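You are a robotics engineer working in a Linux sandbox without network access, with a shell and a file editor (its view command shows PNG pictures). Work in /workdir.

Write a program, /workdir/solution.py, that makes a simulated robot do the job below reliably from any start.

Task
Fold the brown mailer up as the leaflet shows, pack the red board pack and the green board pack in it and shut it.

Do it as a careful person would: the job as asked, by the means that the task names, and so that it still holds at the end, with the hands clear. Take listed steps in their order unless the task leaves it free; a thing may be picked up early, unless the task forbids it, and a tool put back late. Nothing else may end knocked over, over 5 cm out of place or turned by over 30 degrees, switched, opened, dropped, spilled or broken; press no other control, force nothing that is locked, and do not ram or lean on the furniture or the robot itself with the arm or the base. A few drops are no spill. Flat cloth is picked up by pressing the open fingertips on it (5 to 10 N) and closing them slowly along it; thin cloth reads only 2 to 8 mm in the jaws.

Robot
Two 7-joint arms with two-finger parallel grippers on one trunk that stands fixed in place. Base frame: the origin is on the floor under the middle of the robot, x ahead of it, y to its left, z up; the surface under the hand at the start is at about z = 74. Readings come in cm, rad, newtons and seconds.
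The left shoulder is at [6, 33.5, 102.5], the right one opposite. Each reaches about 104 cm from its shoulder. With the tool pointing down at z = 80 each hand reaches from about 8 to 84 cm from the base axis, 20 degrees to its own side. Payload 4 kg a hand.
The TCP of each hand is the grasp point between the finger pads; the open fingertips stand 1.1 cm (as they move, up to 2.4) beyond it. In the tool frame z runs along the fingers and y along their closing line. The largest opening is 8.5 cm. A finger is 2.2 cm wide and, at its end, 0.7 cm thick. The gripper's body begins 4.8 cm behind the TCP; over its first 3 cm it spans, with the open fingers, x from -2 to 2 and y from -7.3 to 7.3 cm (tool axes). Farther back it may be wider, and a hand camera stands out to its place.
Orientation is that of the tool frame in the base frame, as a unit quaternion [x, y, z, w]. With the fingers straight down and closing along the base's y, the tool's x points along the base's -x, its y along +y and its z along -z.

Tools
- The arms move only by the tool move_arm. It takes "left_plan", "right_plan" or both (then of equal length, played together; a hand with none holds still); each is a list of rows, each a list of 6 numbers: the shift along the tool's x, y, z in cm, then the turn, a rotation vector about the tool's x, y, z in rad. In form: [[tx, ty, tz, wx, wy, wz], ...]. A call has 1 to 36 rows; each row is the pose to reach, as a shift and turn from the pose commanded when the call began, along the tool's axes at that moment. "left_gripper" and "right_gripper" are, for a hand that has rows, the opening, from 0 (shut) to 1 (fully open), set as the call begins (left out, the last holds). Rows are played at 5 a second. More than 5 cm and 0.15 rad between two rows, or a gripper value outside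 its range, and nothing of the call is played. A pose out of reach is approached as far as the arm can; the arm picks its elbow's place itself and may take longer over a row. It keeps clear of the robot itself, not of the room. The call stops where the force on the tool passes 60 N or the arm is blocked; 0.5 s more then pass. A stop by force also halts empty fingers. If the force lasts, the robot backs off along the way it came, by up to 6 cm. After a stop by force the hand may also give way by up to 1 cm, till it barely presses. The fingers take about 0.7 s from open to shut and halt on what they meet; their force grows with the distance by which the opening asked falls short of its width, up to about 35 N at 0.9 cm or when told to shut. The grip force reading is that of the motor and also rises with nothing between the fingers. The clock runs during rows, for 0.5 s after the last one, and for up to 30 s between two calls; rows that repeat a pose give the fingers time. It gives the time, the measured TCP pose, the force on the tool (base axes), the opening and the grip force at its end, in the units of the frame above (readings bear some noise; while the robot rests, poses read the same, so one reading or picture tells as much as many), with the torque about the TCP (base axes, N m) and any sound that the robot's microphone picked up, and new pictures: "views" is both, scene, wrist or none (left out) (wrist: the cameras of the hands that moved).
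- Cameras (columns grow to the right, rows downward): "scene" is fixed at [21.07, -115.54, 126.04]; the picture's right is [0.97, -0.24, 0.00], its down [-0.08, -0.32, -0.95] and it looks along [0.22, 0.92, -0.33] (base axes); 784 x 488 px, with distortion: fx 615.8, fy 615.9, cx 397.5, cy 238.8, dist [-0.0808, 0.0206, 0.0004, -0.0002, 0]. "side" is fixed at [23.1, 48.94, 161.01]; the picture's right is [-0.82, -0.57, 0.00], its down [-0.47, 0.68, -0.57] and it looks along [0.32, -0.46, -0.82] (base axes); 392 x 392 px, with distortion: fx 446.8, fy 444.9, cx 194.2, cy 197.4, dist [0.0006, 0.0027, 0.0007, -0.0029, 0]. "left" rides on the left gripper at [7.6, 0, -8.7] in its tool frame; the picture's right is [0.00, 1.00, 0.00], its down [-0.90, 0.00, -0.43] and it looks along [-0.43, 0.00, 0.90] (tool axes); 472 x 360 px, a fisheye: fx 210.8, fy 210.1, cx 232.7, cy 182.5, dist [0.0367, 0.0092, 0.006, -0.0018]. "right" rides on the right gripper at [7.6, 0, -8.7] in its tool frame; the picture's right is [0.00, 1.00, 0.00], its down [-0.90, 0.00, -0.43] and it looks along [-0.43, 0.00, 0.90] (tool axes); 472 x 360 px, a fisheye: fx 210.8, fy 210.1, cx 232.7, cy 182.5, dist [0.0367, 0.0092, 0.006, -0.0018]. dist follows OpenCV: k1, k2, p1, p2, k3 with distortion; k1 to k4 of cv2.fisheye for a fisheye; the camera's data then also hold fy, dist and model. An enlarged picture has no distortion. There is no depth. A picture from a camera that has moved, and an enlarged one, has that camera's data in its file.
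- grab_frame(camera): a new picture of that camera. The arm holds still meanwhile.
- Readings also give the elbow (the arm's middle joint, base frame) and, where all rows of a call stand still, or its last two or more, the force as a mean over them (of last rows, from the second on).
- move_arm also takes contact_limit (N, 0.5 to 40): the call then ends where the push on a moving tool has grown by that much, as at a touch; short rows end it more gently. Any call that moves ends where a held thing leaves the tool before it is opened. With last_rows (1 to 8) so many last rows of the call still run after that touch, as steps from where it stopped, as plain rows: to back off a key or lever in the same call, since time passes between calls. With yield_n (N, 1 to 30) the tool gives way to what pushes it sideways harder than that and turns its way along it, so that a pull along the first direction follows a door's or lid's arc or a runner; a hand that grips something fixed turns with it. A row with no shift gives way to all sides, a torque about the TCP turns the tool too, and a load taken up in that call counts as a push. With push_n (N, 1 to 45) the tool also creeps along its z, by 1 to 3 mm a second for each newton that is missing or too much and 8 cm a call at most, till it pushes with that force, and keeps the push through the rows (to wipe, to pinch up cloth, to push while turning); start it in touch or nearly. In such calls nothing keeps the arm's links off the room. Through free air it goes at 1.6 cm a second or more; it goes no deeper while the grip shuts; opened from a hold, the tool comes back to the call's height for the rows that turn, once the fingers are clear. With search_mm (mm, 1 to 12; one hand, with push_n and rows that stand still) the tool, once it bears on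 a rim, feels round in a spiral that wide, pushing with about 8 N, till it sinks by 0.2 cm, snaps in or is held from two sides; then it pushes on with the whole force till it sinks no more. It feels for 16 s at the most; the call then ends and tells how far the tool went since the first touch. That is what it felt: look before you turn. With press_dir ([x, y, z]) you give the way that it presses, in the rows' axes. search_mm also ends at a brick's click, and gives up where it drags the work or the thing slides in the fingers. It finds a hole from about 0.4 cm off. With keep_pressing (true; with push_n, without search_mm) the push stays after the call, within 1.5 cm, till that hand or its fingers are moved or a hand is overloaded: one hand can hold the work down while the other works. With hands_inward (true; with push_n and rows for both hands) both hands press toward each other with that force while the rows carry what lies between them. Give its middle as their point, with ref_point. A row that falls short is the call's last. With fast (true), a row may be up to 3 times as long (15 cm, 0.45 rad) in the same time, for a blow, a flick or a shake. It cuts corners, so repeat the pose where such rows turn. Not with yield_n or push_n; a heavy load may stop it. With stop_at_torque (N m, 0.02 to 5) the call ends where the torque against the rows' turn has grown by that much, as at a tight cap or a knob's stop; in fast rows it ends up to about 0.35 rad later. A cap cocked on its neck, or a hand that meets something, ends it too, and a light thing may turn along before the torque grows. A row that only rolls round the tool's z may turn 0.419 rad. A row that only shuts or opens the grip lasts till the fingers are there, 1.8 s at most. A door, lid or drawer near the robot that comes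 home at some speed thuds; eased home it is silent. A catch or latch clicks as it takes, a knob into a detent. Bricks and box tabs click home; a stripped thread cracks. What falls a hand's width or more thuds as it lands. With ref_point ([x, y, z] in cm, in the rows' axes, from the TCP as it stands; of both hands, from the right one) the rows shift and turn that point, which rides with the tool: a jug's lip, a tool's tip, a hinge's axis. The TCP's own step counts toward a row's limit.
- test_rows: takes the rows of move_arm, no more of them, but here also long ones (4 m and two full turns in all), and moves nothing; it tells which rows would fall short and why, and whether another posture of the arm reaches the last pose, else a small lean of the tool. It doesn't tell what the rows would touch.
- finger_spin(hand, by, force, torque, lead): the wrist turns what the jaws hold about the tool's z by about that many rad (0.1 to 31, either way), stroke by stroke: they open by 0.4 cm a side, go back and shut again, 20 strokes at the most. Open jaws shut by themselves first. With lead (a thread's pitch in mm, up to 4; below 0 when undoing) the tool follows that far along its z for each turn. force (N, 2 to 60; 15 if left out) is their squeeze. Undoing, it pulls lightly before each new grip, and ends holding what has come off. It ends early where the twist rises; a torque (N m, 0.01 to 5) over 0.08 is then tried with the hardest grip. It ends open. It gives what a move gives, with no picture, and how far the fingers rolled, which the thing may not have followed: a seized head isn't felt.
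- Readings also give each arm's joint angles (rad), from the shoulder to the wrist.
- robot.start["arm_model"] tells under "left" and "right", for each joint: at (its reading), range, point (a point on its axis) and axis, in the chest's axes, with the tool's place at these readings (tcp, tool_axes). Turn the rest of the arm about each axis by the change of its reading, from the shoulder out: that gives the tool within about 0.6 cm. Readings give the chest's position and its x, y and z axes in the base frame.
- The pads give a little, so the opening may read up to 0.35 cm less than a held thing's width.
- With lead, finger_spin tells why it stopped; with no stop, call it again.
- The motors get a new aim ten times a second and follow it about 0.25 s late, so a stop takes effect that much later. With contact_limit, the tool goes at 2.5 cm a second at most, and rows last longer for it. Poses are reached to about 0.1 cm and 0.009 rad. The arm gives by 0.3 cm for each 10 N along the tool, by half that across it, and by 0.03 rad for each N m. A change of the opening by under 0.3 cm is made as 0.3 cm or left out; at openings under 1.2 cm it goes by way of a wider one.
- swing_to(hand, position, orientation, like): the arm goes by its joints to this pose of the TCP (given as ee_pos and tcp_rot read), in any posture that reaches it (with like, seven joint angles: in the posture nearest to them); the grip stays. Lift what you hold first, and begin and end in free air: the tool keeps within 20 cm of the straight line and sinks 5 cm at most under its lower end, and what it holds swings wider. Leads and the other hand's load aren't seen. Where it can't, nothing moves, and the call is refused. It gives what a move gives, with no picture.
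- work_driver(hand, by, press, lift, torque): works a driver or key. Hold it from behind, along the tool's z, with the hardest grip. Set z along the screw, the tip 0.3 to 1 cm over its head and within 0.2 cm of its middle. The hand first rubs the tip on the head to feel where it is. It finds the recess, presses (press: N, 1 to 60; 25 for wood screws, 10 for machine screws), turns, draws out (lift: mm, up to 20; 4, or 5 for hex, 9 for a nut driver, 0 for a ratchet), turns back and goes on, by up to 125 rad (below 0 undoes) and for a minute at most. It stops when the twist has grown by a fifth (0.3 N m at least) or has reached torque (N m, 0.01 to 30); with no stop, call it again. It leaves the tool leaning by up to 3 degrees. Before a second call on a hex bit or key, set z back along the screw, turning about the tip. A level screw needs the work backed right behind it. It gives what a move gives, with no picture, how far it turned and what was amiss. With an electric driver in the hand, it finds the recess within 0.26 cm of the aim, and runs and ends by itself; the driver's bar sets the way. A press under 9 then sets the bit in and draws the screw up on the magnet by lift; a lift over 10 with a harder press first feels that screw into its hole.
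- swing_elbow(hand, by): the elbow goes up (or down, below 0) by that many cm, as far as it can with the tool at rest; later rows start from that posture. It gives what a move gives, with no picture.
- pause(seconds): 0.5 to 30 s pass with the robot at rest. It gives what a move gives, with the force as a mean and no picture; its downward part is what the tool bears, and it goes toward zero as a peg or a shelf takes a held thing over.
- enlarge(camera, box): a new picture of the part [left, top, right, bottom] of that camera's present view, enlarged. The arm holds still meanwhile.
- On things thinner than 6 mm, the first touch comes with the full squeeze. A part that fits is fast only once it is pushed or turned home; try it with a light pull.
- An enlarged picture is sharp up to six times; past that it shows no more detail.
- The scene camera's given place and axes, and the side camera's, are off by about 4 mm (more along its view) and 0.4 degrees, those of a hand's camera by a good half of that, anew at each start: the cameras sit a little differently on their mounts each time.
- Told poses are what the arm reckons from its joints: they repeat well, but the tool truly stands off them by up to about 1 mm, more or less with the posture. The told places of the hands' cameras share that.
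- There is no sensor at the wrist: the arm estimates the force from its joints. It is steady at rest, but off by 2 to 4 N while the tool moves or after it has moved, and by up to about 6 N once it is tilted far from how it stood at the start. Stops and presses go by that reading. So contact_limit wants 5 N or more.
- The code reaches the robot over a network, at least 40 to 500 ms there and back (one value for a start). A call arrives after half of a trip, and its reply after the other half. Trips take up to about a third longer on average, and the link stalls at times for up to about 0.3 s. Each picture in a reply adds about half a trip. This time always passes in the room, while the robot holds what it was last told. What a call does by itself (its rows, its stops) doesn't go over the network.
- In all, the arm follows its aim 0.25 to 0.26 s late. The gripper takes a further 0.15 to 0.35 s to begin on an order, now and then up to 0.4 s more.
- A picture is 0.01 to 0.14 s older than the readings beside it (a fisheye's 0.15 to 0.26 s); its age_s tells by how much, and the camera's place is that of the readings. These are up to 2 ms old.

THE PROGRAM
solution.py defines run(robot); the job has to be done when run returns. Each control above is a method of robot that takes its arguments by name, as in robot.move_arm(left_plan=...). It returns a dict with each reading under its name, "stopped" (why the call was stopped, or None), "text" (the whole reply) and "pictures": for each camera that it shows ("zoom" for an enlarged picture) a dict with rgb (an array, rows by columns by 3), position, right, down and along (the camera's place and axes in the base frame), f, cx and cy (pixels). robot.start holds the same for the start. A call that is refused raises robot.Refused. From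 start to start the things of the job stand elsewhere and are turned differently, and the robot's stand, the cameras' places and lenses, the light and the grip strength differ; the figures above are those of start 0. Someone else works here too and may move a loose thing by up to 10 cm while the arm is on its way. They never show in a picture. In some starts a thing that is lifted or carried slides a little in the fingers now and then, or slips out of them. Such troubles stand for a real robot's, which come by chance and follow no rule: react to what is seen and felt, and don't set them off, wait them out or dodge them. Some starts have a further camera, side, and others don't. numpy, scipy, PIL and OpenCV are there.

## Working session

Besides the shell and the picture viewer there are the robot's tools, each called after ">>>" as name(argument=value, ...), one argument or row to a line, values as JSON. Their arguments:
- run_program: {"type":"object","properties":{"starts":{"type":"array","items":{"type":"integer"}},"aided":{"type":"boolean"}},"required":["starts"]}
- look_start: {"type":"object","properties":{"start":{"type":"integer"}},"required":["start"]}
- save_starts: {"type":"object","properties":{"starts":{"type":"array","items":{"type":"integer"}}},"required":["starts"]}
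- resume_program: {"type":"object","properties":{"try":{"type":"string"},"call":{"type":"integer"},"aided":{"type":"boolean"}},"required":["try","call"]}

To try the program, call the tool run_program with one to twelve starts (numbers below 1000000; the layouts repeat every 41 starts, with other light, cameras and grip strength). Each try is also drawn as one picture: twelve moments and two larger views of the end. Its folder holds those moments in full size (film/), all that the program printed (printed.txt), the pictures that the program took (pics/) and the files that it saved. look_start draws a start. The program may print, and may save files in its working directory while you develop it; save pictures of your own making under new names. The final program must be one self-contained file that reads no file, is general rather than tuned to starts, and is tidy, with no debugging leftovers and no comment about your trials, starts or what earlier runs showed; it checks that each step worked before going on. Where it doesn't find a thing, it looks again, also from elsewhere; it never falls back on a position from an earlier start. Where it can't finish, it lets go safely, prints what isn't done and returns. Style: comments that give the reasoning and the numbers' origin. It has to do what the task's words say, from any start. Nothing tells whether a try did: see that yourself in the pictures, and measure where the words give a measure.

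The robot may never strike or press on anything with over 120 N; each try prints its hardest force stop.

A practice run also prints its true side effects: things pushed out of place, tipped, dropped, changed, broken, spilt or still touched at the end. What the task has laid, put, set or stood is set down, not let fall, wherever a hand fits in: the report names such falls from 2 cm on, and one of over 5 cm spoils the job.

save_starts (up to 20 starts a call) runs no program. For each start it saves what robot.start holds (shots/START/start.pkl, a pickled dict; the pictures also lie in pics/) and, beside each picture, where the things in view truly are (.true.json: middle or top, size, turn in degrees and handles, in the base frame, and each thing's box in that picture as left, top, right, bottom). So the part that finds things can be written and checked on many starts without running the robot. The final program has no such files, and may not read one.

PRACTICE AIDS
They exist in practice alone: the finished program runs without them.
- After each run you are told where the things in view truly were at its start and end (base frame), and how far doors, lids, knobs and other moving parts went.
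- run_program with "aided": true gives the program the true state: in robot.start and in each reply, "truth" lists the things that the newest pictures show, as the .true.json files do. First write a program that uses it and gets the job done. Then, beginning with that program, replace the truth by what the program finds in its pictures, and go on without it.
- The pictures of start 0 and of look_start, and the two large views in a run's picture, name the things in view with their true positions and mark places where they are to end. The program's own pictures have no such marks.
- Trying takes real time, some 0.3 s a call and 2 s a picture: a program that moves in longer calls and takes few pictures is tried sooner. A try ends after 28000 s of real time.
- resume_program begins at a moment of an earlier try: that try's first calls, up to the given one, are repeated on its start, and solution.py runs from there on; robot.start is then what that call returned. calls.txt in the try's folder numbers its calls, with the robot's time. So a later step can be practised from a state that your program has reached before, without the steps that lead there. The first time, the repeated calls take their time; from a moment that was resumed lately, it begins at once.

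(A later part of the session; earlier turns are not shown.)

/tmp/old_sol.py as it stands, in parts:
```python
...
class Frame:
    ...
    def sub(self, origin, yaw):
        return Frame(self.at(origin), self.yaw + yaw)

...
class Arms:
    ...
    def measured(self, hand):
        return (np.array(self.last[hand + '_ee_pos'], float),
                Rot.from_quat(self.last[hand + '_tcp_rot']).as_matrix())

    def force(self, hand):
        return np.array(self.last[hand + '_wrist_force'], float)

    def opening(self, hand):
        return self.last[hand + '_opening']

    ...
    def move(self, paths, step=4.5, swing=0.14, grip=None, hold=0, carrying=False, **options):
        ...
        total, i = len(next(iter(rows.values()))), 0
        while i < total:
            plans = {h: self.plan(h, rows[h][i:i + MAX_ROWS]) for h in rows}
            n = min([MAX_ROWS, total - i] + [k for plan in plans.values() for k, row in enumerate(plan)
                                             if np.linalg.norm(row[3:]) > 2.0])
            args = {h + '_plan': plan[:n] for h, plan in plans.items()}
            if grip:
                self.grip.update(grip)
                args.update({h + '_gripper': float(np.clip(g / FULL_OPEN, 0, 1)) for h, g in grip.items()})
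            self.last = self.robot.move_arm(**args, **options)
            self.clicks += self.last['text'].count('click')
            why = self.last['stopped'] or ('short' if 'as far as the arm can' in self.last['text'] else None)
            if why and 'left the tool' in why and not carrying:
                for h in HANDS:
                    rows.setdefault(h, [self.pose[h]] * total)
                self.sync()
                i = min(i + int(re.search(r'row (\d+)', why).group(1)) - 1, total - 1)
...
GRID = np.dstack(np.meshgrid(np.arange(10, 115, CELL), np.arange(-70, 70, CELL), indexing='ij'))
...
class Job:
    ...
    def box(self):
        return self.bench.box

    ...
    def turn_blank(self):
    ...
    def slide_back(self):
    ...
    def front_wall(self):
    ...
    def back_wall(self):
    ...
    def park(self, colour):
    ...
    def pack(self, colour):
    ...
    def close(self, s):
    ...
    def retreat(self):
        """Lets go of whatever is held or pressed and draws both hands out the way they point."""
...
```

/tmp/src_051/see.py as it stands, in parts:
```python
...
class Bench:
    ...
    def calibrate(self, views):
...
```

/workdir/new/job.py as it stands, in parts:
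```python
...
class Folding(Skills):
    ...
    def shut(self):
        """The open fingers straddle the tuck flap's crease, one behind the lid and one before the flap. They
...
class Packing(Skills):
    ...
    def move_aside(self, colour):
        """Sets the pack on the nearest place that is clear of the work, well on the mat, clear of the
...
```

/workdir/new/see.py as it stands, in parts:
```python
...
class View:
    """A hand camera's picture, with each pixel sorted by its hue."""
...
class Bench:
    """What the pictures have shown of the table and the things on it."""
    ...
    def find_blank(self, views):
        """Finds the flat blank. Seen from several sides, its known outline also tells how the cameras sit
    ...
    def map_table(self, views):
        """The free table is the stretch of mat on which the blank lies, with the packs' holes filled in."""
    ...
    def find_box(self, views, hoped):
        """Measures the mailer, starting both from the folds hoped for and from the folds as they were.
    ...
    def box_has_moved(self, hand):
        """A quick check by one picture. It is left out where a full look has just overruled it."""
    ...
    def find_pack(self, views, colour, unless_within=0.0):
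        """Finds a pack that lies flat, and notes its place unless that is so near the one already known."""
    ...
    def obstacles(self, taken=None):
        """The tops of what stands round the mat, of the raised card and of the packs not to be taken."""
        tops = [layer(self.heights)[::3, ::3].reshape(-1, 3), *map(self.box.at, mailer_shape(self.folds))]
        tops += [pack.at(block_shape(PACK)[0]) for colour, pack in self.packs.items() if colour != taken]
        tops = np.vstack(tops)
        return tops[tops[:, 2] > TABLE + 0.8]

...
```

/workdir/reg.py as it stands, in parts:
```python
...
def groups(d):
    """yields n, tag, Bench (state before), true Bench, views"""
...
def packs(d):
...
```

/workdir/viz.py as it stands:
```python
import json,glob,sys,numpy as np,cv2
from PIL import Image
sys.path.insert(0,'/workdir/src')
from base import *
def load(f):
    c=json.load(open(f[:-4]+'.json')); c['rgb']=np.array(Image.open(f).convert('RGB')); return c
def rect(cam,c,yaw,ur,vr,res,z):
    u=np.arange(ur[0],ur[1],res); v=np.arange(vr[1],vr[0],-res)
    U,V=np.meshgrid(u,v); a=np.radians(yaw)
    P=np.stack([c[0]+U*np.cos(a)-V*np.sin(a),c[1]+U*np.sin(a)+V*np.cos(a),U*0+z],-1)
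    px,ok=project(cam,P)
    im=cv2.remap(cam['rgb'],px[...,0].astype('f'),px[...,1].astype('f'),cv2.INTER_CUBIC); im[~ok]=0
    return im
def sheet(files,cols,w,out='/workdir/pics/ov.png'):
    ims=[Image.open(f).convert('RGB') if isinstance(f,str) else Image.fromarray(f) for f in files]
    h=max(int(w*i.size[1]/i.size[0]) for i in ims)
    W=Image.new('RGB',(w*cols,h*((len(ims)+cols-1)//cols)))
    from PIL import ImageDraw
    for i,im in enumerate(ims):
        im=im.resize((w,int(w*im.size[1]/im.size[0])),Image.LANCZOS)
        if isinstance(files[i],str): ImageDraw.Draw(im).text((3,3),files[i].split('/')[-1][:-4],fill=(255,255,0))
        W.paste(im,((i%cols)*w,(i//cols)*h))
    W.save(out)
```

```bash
        """Working low can leave a wrist flipped or an elbow out, which costs reach. An arm whose joints have
        strayed by more than `leeway` swings back to its usual posture, in short stretches if need be."""
        arms = self.arms
        for hand in sorted(HANDS, key=lambda h: SIDE[h] * arms.pose[h][0][1]):
            if abs(arms.joints(hand) - POSTURE)[:6].max() > leeway:
                arms.move({hand: [at_least(arms.pose[hand], 32)]})
                if not arms.swing(hand, POSTURE):
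                    for joints in np.linspace(arms.joints(hand), POSTURE, 7)[1:]:
                        arms.swing(hand, joints)

    def view_from(self, poses):
        self.travel(poses, 22, grip=dict.fromkeys(HANDS, FULL_OPEN))
        return [self.bench.view(hand) for hand in HANDS]

    def survey(self):
        self.settle(0)
        views = [view for poses in LOOKOUTS for view in self.view_from(poses)]
        if not self.bench.find_blank(views):
            raise Trouble('the flat mailer is not found')
        self.bench.map_table(views)
        for colour in PACKS:
            if not self.bench.find_pack(views, colour):
                raise Trouble(f'the {colour} pack is not found')
        self.travel({hand: rest(hand) for hand in HANDS}, 20)

    def look(self, step):
        """Measures the mailer and the packs after a step. Both cameras look back at the mailer from beyond
        its front, where the lid hides least; what they do not find is sought from the lookouts."""
        bench = self.bench
        x, y = min(self.box.origin[0] + 5, 60), self.box.origin[1] / 2

        def way_out(pose, s):
            aside = [np.clip(pose[0][0], 32, 60), y + 23 * s, 22]
            return [at_least(pose, 11), TABLETOP.pose(aside, [0, 0], 30 * s)]

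        def found(thing):
            return bench.find_pack(views, thing) if thing in PACKS else bench.find_box(views, step.angles)

        self.arms.move({hand: way_out(self.arms.pose[hand], s) for hand, s in SIDE.items()})
        self.settle(50)
        views = self.view_from({hand: TABLETOP.pose([x, y + 8.6 * s, 23], 15 * heading(55 * s), 55 * s)
                                for hand, s in SIDE.items()})
        missing = [thing for thing in ('mailer', step.pack) if thing and not found(thing)]
        # The packs that are not in hand show only at the pictures' rims, which is enough to see them moved.
        for colour in PACKS:
            if colour != step.pack:
                bench.find_pack(views, colour, unless_within=2)
        for poses in LOOKOUTS:
            if missing:
                views += self.view_from(poses)
                missing = [thing for thing in missing if not found(thing)]
        self.travel({hand: rest(hand) for hand in HANDS}, 20)
        if missing:
            raise Trouble('the mailer or a pack is not found again')

    def retreat(self):
        """Lets go of whatever is held or pressed, the holder last, and draws both hands out the way that
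        they point."""
        arms = self.arms
        arms.sync()
        for hand in sorted(HANDS, key=lambda h: h == arms.holder):
            if arms.pose[hand][0][2] < TABLE + 22:
                arms.move({hand: [arms.pose[hand]]}, grip={hand: arms.opening(hand) + 0.8}, hold=2)
                arms.move({hand: [backed(arms.pose[hand], 5)]}, step=1.5)
                p, axes = raised(arms.pose[hand], 5)
                arms.move({hand: [(p, attitude([0, 0], lean_and_spin(axes, hand)[2]))]}, step=1.5)

    def trouble_with(self, act):
        """Does `act`. If it fails, the hands retreat, and what went wrong is returned."""
        try:
            act()
        except self.failures as trouble:
            self.retreat()
            return trouble
        return None

    def insist(self, look):
        for _ in range(3):
            trouble = self.trouble_with(look)
            if not trouble:
                return
        raise trouble

    def attempt(self, step):
        """Tries a step once. Whether it runs through or not, the look afterward tells how things stand."""
        self.tries[step.what] += 1
        if self.tries[step.what] > TRIES:
            raise Trouble(f'{step.what} failed {TRIES} times')
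        heard = self.arms.clicks
        self.trouble_with(step.act)
        self.clicks[step.what] += self.arms.clicks - heard
        self.insist(partial(self.look, step))

    def arrange(self):
        """Before any step, the packs have to be out of the way and the mailer at the workplace."""
        def in_the_way(colour):
            # At first a little more room is asked for, so that no pack needs moving amid the folding.
            settled = self.bench.front_is_up() or self.tries[aside[colour].what]
            return not self.packing.well_placed(colour, 0 if settled else 0.7)

        aside = {colour: Step(f'moving the {colour} pack aside', partial(self.packing.move_aside, colour),
                              pack=colour) for colour in PACKS}
        while True:
            colour = next(filter(in_the_way, PACKS), None)
            if colour:
                self.attempt(aside[colour])
            elif self.bench.at_workplace():
                return
            elif self.bench.front_is_up():
                self.attempt(Step('sliding the mailer back', self.turning.slide_back))
            else:
                self.attempt(Step('turning the blank', self.turning.turn_blank))

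    def fold(self, what, act, angles, tabs=0):
        """A fold is done when its creases are seen at their angles and its tabs have been heard to click.
        Two clicks may sound as one, so after a second squeeze the picture alone decides."""
        def done():
            return (all(self.bench.folds[crease] >= angle - SLACK for crease, angle in angles.items())
                    and (self.clicks[what] >= tabs or self.tries[what] >= 2))

        return Step(what, act, done, angles)

    def steps(self):
        """The leaflet's steps, with the packs going in before the last."""
        bench, folding = self.bench, self.folding
        yield self.fold('raising the front wall', folding.front_wall, {'front': 87})
        yield self.fold('raising the back wall', folding.back_wall, {'back': 87})
        for s in (-1, 1):
            yield self.fold(f'folding in the {SIDE_NAME[s]} ears', partial(folding.ears, s),
                            {('back ear', s): 90, ('front ear', s): 90})
        for s in (1, -1):
            yield self.fold(f'locking the {SIDE_NAME[s]} wall', partial(folding.side_wall, s),
                            {('outer', s): 90, ('top', s): 90, ('inner', s): 90}, tabs=2)
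        yield self.fold('folding the right wing', partial(folding.lid_flaps, 1), {('wing', 1): 90})
        yield self.fold('folding the left wing and the tuck flap', partial(folding.lid_flaps, -1),
                        {('wing', -1): 90, 'tuck': TUCK})
        # Both packs are checked once more, since the second may have pushed the first.
        for colour in PACKS * 2:
            yield Step(f'packing the {colour} pack', partial(self.packing.pack, colour),
                       partial(bench.packed, colour), pack=colour)
        # A lid whose flap is not tucked in springs far open, so one that stays level is shut.
        yield Step('shutting the lid', folding.shut, lambda: bench.folds['lid'] > 85, {'lid': 90, 'tuck': 90})

    def work(self):
        to_do = list(self.steps())
        try:
            self.insist(self.survey)
            while to_do:
                if to_do[0].done():
                    to_do.pop(0)
                else:
                    self.arrange()
                    self.attempt(to_do[0])
        except self.failures as trouble:
            self.retreat()
            print(f'Stopped: {trouble}. Not done:', '; '.join(dict.fromkeys(step.what for step in to_do)))
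        else:
            print('The mailer is folded, holds both packs and is shut.')


def run(robot):
    Job(robot).work()
EOF
cat base.py see.py job.py > final.py; awk 'length>110{print FILENAME": "FNR": "length}' base.py see.py job.py; python3 -c "import final"; wc final.py
```

```text
 1587 10611 82207 final.py
```

```bash
cd /workdir; ls new; cat /tmp/src_051/{base,see,job}.py > /tmp/old_sol.py; cat > /tmp/eq.py <<'EOF'
import sys,pickle,copy; sys.path[:0]=['/workdir/new','/tmp']
import numpy as np, old_sol as O, final as N
from functools import partial
from scipy.spatial.transform import Rotation as Rot
ST=pickle.load(open('/workdir/shots/0/start.pkl','rb'))
class R:
    class Refused(Exception): pass
    def __init__(s,M):
        s.start=ST; s.calls=[]; s.r={k:v for k,v in ST.items() if k.startswith(('left','right'))}; s.r.update(text='',stopped=None); s.n=0
    def log(s,*a): pass
    def pause(s,**k): s.calls.append(('pause',k))
    def test_rows(s,**k): s.calls.append(('test',k)); return {'text':''}
    def move_arm(s,**k):
        s.calls.append(('move',k)); s.r=dict(s.r); s.n+=1
        for h in ('left','right'):
            if h+'_plan' in k:
                row=np.array(k[h+'_plan'][-1]); r=Rot.from_quat(s.r[h+'_tcp_rot'])
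                s.r[h+'_ee_pos']=(s.r[h+'_ee_pos']+r.apply(row[:3])); s.r[h+'_tcp_rot']=(r*Rot.from_rotvec(row[3:])).as_quat()
            if h+'_gripper' in k: g=k[h+'_gripper']*8.5; s.r[h+'_opening']=g+1 if s.pack and (abs(g-4)<.01 or abs(g-5.8)<.01) else max(g,0.2)
            g=np.random.default_rng(s.n); s.r[h+'_wrist_force']=[*g.uniform(-25,25,2),g.uniform(12,30)]
        return s.r
def setup(M,seed,mode):
    g=np.random.default_rng(seed); r=R(M); r.pack=mode in('park','pack'); J=M.Job(r); B=J.bench
    B.edge=g.choice([24,29,34,39,44]); B.foot=B.edge+g.uniform(40,45)
    x,y=M.GRID[...,0],M.GRID[...,1]; B.free=(x>=B.edge)&(x<B.foot)&(abs(y)<44); B.heights=np.clip(1.4*(x-B.foot),0,27)
    B.box=M.Frame([B.edge+20,g.uniform(-9,9),74],g.uniform(-180,180)) if mode in('turn','park') else M.Frame([g.uniform(46,55),g.uniform(-3,3),74],g.uniform(86,94))
    for c,s in zip(M.PACKS,(1,-1)): B.packs[c]=M.Frame([B.edge+g.uniform(12,32),s*g.uniform(25,35),74],g.uniform(-90,90))
    if seed%2: B.folds['inner',int(g.choice([1,-1]))]=32
    if seed%4==2:
        for k in B.folds: B.folds[k]=g.uniform(0,90)
    if mode=='pack':
        B.folds['front']=88
        if seed%2: B.packs['green']=B.box.sub([g.uniform(-4,4),0,0],0)
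    B.view=lambda h:None; B.find_pack=lambda *a,**k:True; B.box_has_moved=lambda v:False
    return J,r
T=[('turn',lambda J:J.turn_blank(),lambda J:J.turning.turn_blank()),('slide',lambda J:J.slide_back(),lambda J:J.turning.slide_back()),
   ('front',lambda J:J.front_wall(),lambda J:J.folding.front_wall()),('back',lambda J:J.back_wall(),lambda J:J.folding.back_wall()),
   ('close',lambda J:J.close(1),lambda J:J.folding.shut()),('park',lambda J:J.park('red'),lambda J:J.packing.move_aside('red')),('pack',lambda J:J.pack('red'),lambda J:J.packing.pack('red'))]
for s in (1,-1):
    for n in ('ears','side_wall','lid_flaps'): T.append((n+str(s),lambda J,n=n,s=s:getattr(J,n)(s),lambda J,n=n,s=s:getattr(J.folding,n)(s)))
for name,fo,fn in T:
    worst=0; nc=0
    for seed in range(8):
        out=[]
        for M,f in ((O,fo),(N,fn)):
            J,r=setup(M,seed,name)
            try: f(J)
            except M.Trouble as e: J.retreat()
            out.append(r.calls)
        if len(out[0])!=len(out[1]): print(name,seed,'len',len(out[0]),len(out[1])); continue
        nc+=len(out[0])
        for i,(a,b) in enumerate(zip(*out)):
            assert a[0]==b[0] and a[1].keys()==b[1].keys(),(name,seed,i)
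            for k in a[1]:
                x,y=np.array(a[1][k]),np.array(b[1][k])
                if x.shape!=y.shape: print(name,seed,i,k,x.shape,y.shape); continue
                worst=max(worst,abs(x-y).max())
    print(name,nc,round(worst,4))
EOF
python3 /tmp/eq.py; cat reg.py
```

```text
base.py
final.py
job.py
see.py
turn 177 0
slide 64 0
front 113 0.0
back 104 0
close 80 0
park 81 0
pack 94 0
ears1 122 0
side_wall1 323 0.0032
lid_flaps1 159 0.0
ears-1 122 0
side_wall-1 238 0.0032
lid_flaps-1 193 0.0
import sys,time,pickle,glob,json,os; sys.path.insert(0,'/workdir')
from solution import *
from viz import load,sheet
def groups(d):
    """yields n, tag, Bench (state before), true Bench, views"""
    L={}; T={}
    for l in open(d+'/truth.jsonl'):
        r=json.loads(l); T.update({t['name']:t for t in r['truth']}); L[r['n']]=(r,dict(T))
    ns=[int(l.split()[0]) for l in open(d+'/calls.txt') if 'grab_frame' in l]
    pics=[f for f in sorted(glob.glob(d+'/pics/*.png')) if f[:-4].endswith(HANDS) and '/000_' not in f]
    ns=ns[len(ns)-len(pics):]
    states=sorted(glob.glob(d+'/state*.pkl')); G=[]
    if not states: return
    for n,f in zip(ns,pics):
        if G and G[-1][-1][0]==n-1: G[-1].append((n,f))
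        else: G.append([(n,f)])
    for g in G:
        n=g[0][0]; sf=([s for s in states if int(s[-7:-4])<n] or states[:1])[-1]; st=pickle.load(open(sf,'rb'))
        class R: last=L[n-1][0]; truth=L[g[-1][0]][1]; log=staticmethod(lambda *a:R.out.append(a)); out=[]
        B=Bench(R); B.__dict__.update(st); B.box=Frame(*st['box']); B.packs={c:Frame(*p) for c,p in st['packs'].items()}
        Tr=Bench(R)
        try: set_truth(Tr)
        except Exception: Tr=None
        hs=[f.split('_')[-1][:-4] for _,f in g]
        yield n,L[n][0]['tag'],B,Tr,[View(h,remounted(load(f),B.mounts[h])) for h,(_,f) in zip(hs,g)]
def packs(d):
    out=[]
    for n,tag,B,Tr,V in groups(d):
        if Tr is None: continue
        B.box=Tr.box; B.folds=Tr.folds
        for c in Tr.packs:
            top=Tr.packs[c].at(block_shape(PACK)[0])
            vis=max(((project(v.cam,top)[1])&(v.at('mat',top)!=9)&(project(v.cam,top)[0][:,1]<215)).mean() for v in V)
            if len(V)==1 and tag[:4] not in('park','pack'): continue
            f=B.find_pack(V,c); q=B.robot.out[-1][-1]; e=np.linalg.norm(B.packs[c].origin-Tr.packs[c].origin); a=abs(wrap(2*(B.packs[c].yaw-Tr.packs[c].yaw))/2)
            out.append((d[5:],n,c,len(V),round(vis,2),bool(f),q,round(e,1),round(a)))
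    return out
if __name__=='__main__':
    from multiprocessing import Pool
    cv2.setNumThreads(1)
    R=sum(Pool(os.cpu_count()).map(packs,sys.argv[1:]),[])
    print(len(R),'seen',sum(r[4]>0.95 for r in R),'mean q',np.mean([r[6] for r in R if r[4]>0.95]).round(3),'mean e',np.mean([r[7] for r in R if r[4]>0.95 and r[5]]).round(3))
    for r in R:
        if r[4]>0.95 and not r[5] or r[5] and (r[7]>0.8 or r[8]>8): print(*r)
```

```bash
cd /workdir; cat > /tmp/eqv.py <<'EOF'
import sys,glob,copy; sys.path[:0]=['/workdir/new','/tmp','/workdir']
import numpy as np, old_sol as O, final as N, reg, cv2
from multiprocessing import Pool
def one(d):
    w={}
    def note(k,a,b): w[k]=max(w.get(k,0),float(np.abs(np.array(a,float)-np.array(b,float)).max()))
    fr=lambda f:[*f.origin,f.yaw]
    allv=[]
    for n,tag,B,Tr,V in reg.groups(d):
        C=N.Bench(None); C.__dict__.update({k:copy.deepcopy(v) for k,v in B.__dict__.items() if k!='robot'}); C.box=N.Frame(B.box.origin,B.box.yaw); C.packs={c:N.Frame(p.origin,p.yaw) for c,p in B.packs.items()}
        W=[N.View(v.name,v.cam) for v in V]
        allv.append((V,W))
        if len(allv)==3:
            V=sum((a for a,b in allv),[]); W=sum((b for a,b in allv),[])
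            note('cal',B.calibrate(V),C.find_blank(W)); note('cal',fr(B.box),fr(C.box)); note('cal',list(B.mounts.values()),list(C.mounts.values()))
            B.map_table(V); C.map_table(W); note('map',B.heights,C.heights); note('map',B.free,C.free); note('map',[B.edge,B.foot],[C.edge,C.foot]); note('obs',B.obstacles('red'),C.obstacles('red'))
        if len(allv)<3: continue
        if len(V)==1:
            C.view=lambda h:W[0]; note('moved',B.box_has_moved(V[0]),C.box_has_moved('left'))
        elif len(V)==2:
            hoped={k:v for k,v in Tr.folds.items() if abs(v-B.folds[k])>20}
            note('box',B.find_box(V,hoped),C.find_box(W,hoped)); note('box',fr(B.box),fr(C.box)); note('folds',list(B.folds.values()),list(C.folds.values()))
        for c in O.PACKS:
            note('pack',B.find_pack(V,c),C.find_pack(W,c)); note('pack',fr(B.packs[c]),fr(C.packs[c]))
    return d,w
cv2.setNumThreads(1)
for r in Pool(2).map(one,['/workdir/runs/051_start16','/workdir/runs/051_start5']): print(r)
EOF
time OMP_NUM_THREADS=1 python3 /tmp/eqv.py
```

```text
('/workdir/runs/051_start16', {'cal': 0, 'map': 0, 'obs': 0, 'pack': 0, 'moved': 0, 'box': 0, 'folds': 0})
('/workdir/runs/051_start5', {'cal': 0, 'map': 0, 'obs': 0, 'pack': 0, 'moved': 0, 'box': 0, 'folds': 0})
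real	0m49.515s
user	1m26.429s
sys	0m2.888s
```

```bash
cd /workdir; cp new/{base,see,job}.py src/ && rm -rf new && cat > mk.sh <<'EOF'
# mk.sh [dev]: builds solution.py, with the logging wrapper if asked
cd /workdir; cat src/base.py src/see.py src/job.py > /tmp/final.py; cat /tmp/final.py src/dev.py src/state.py src/exp.py > /tmp/devsol.py
if [ "$1" = dev ]; then cp /tmp/devsol.py solution.py; else cp /tmp/final.py solution.py; fi
awk 'length>110{print FILENAME": "FNR": "length}' src/base.py src/see.py src/job.py; python3 -c "import solution"
EOF
./mk.sh; tail -3 solution.py
```

```text
def run(robot):
    Job(robot).work()
```

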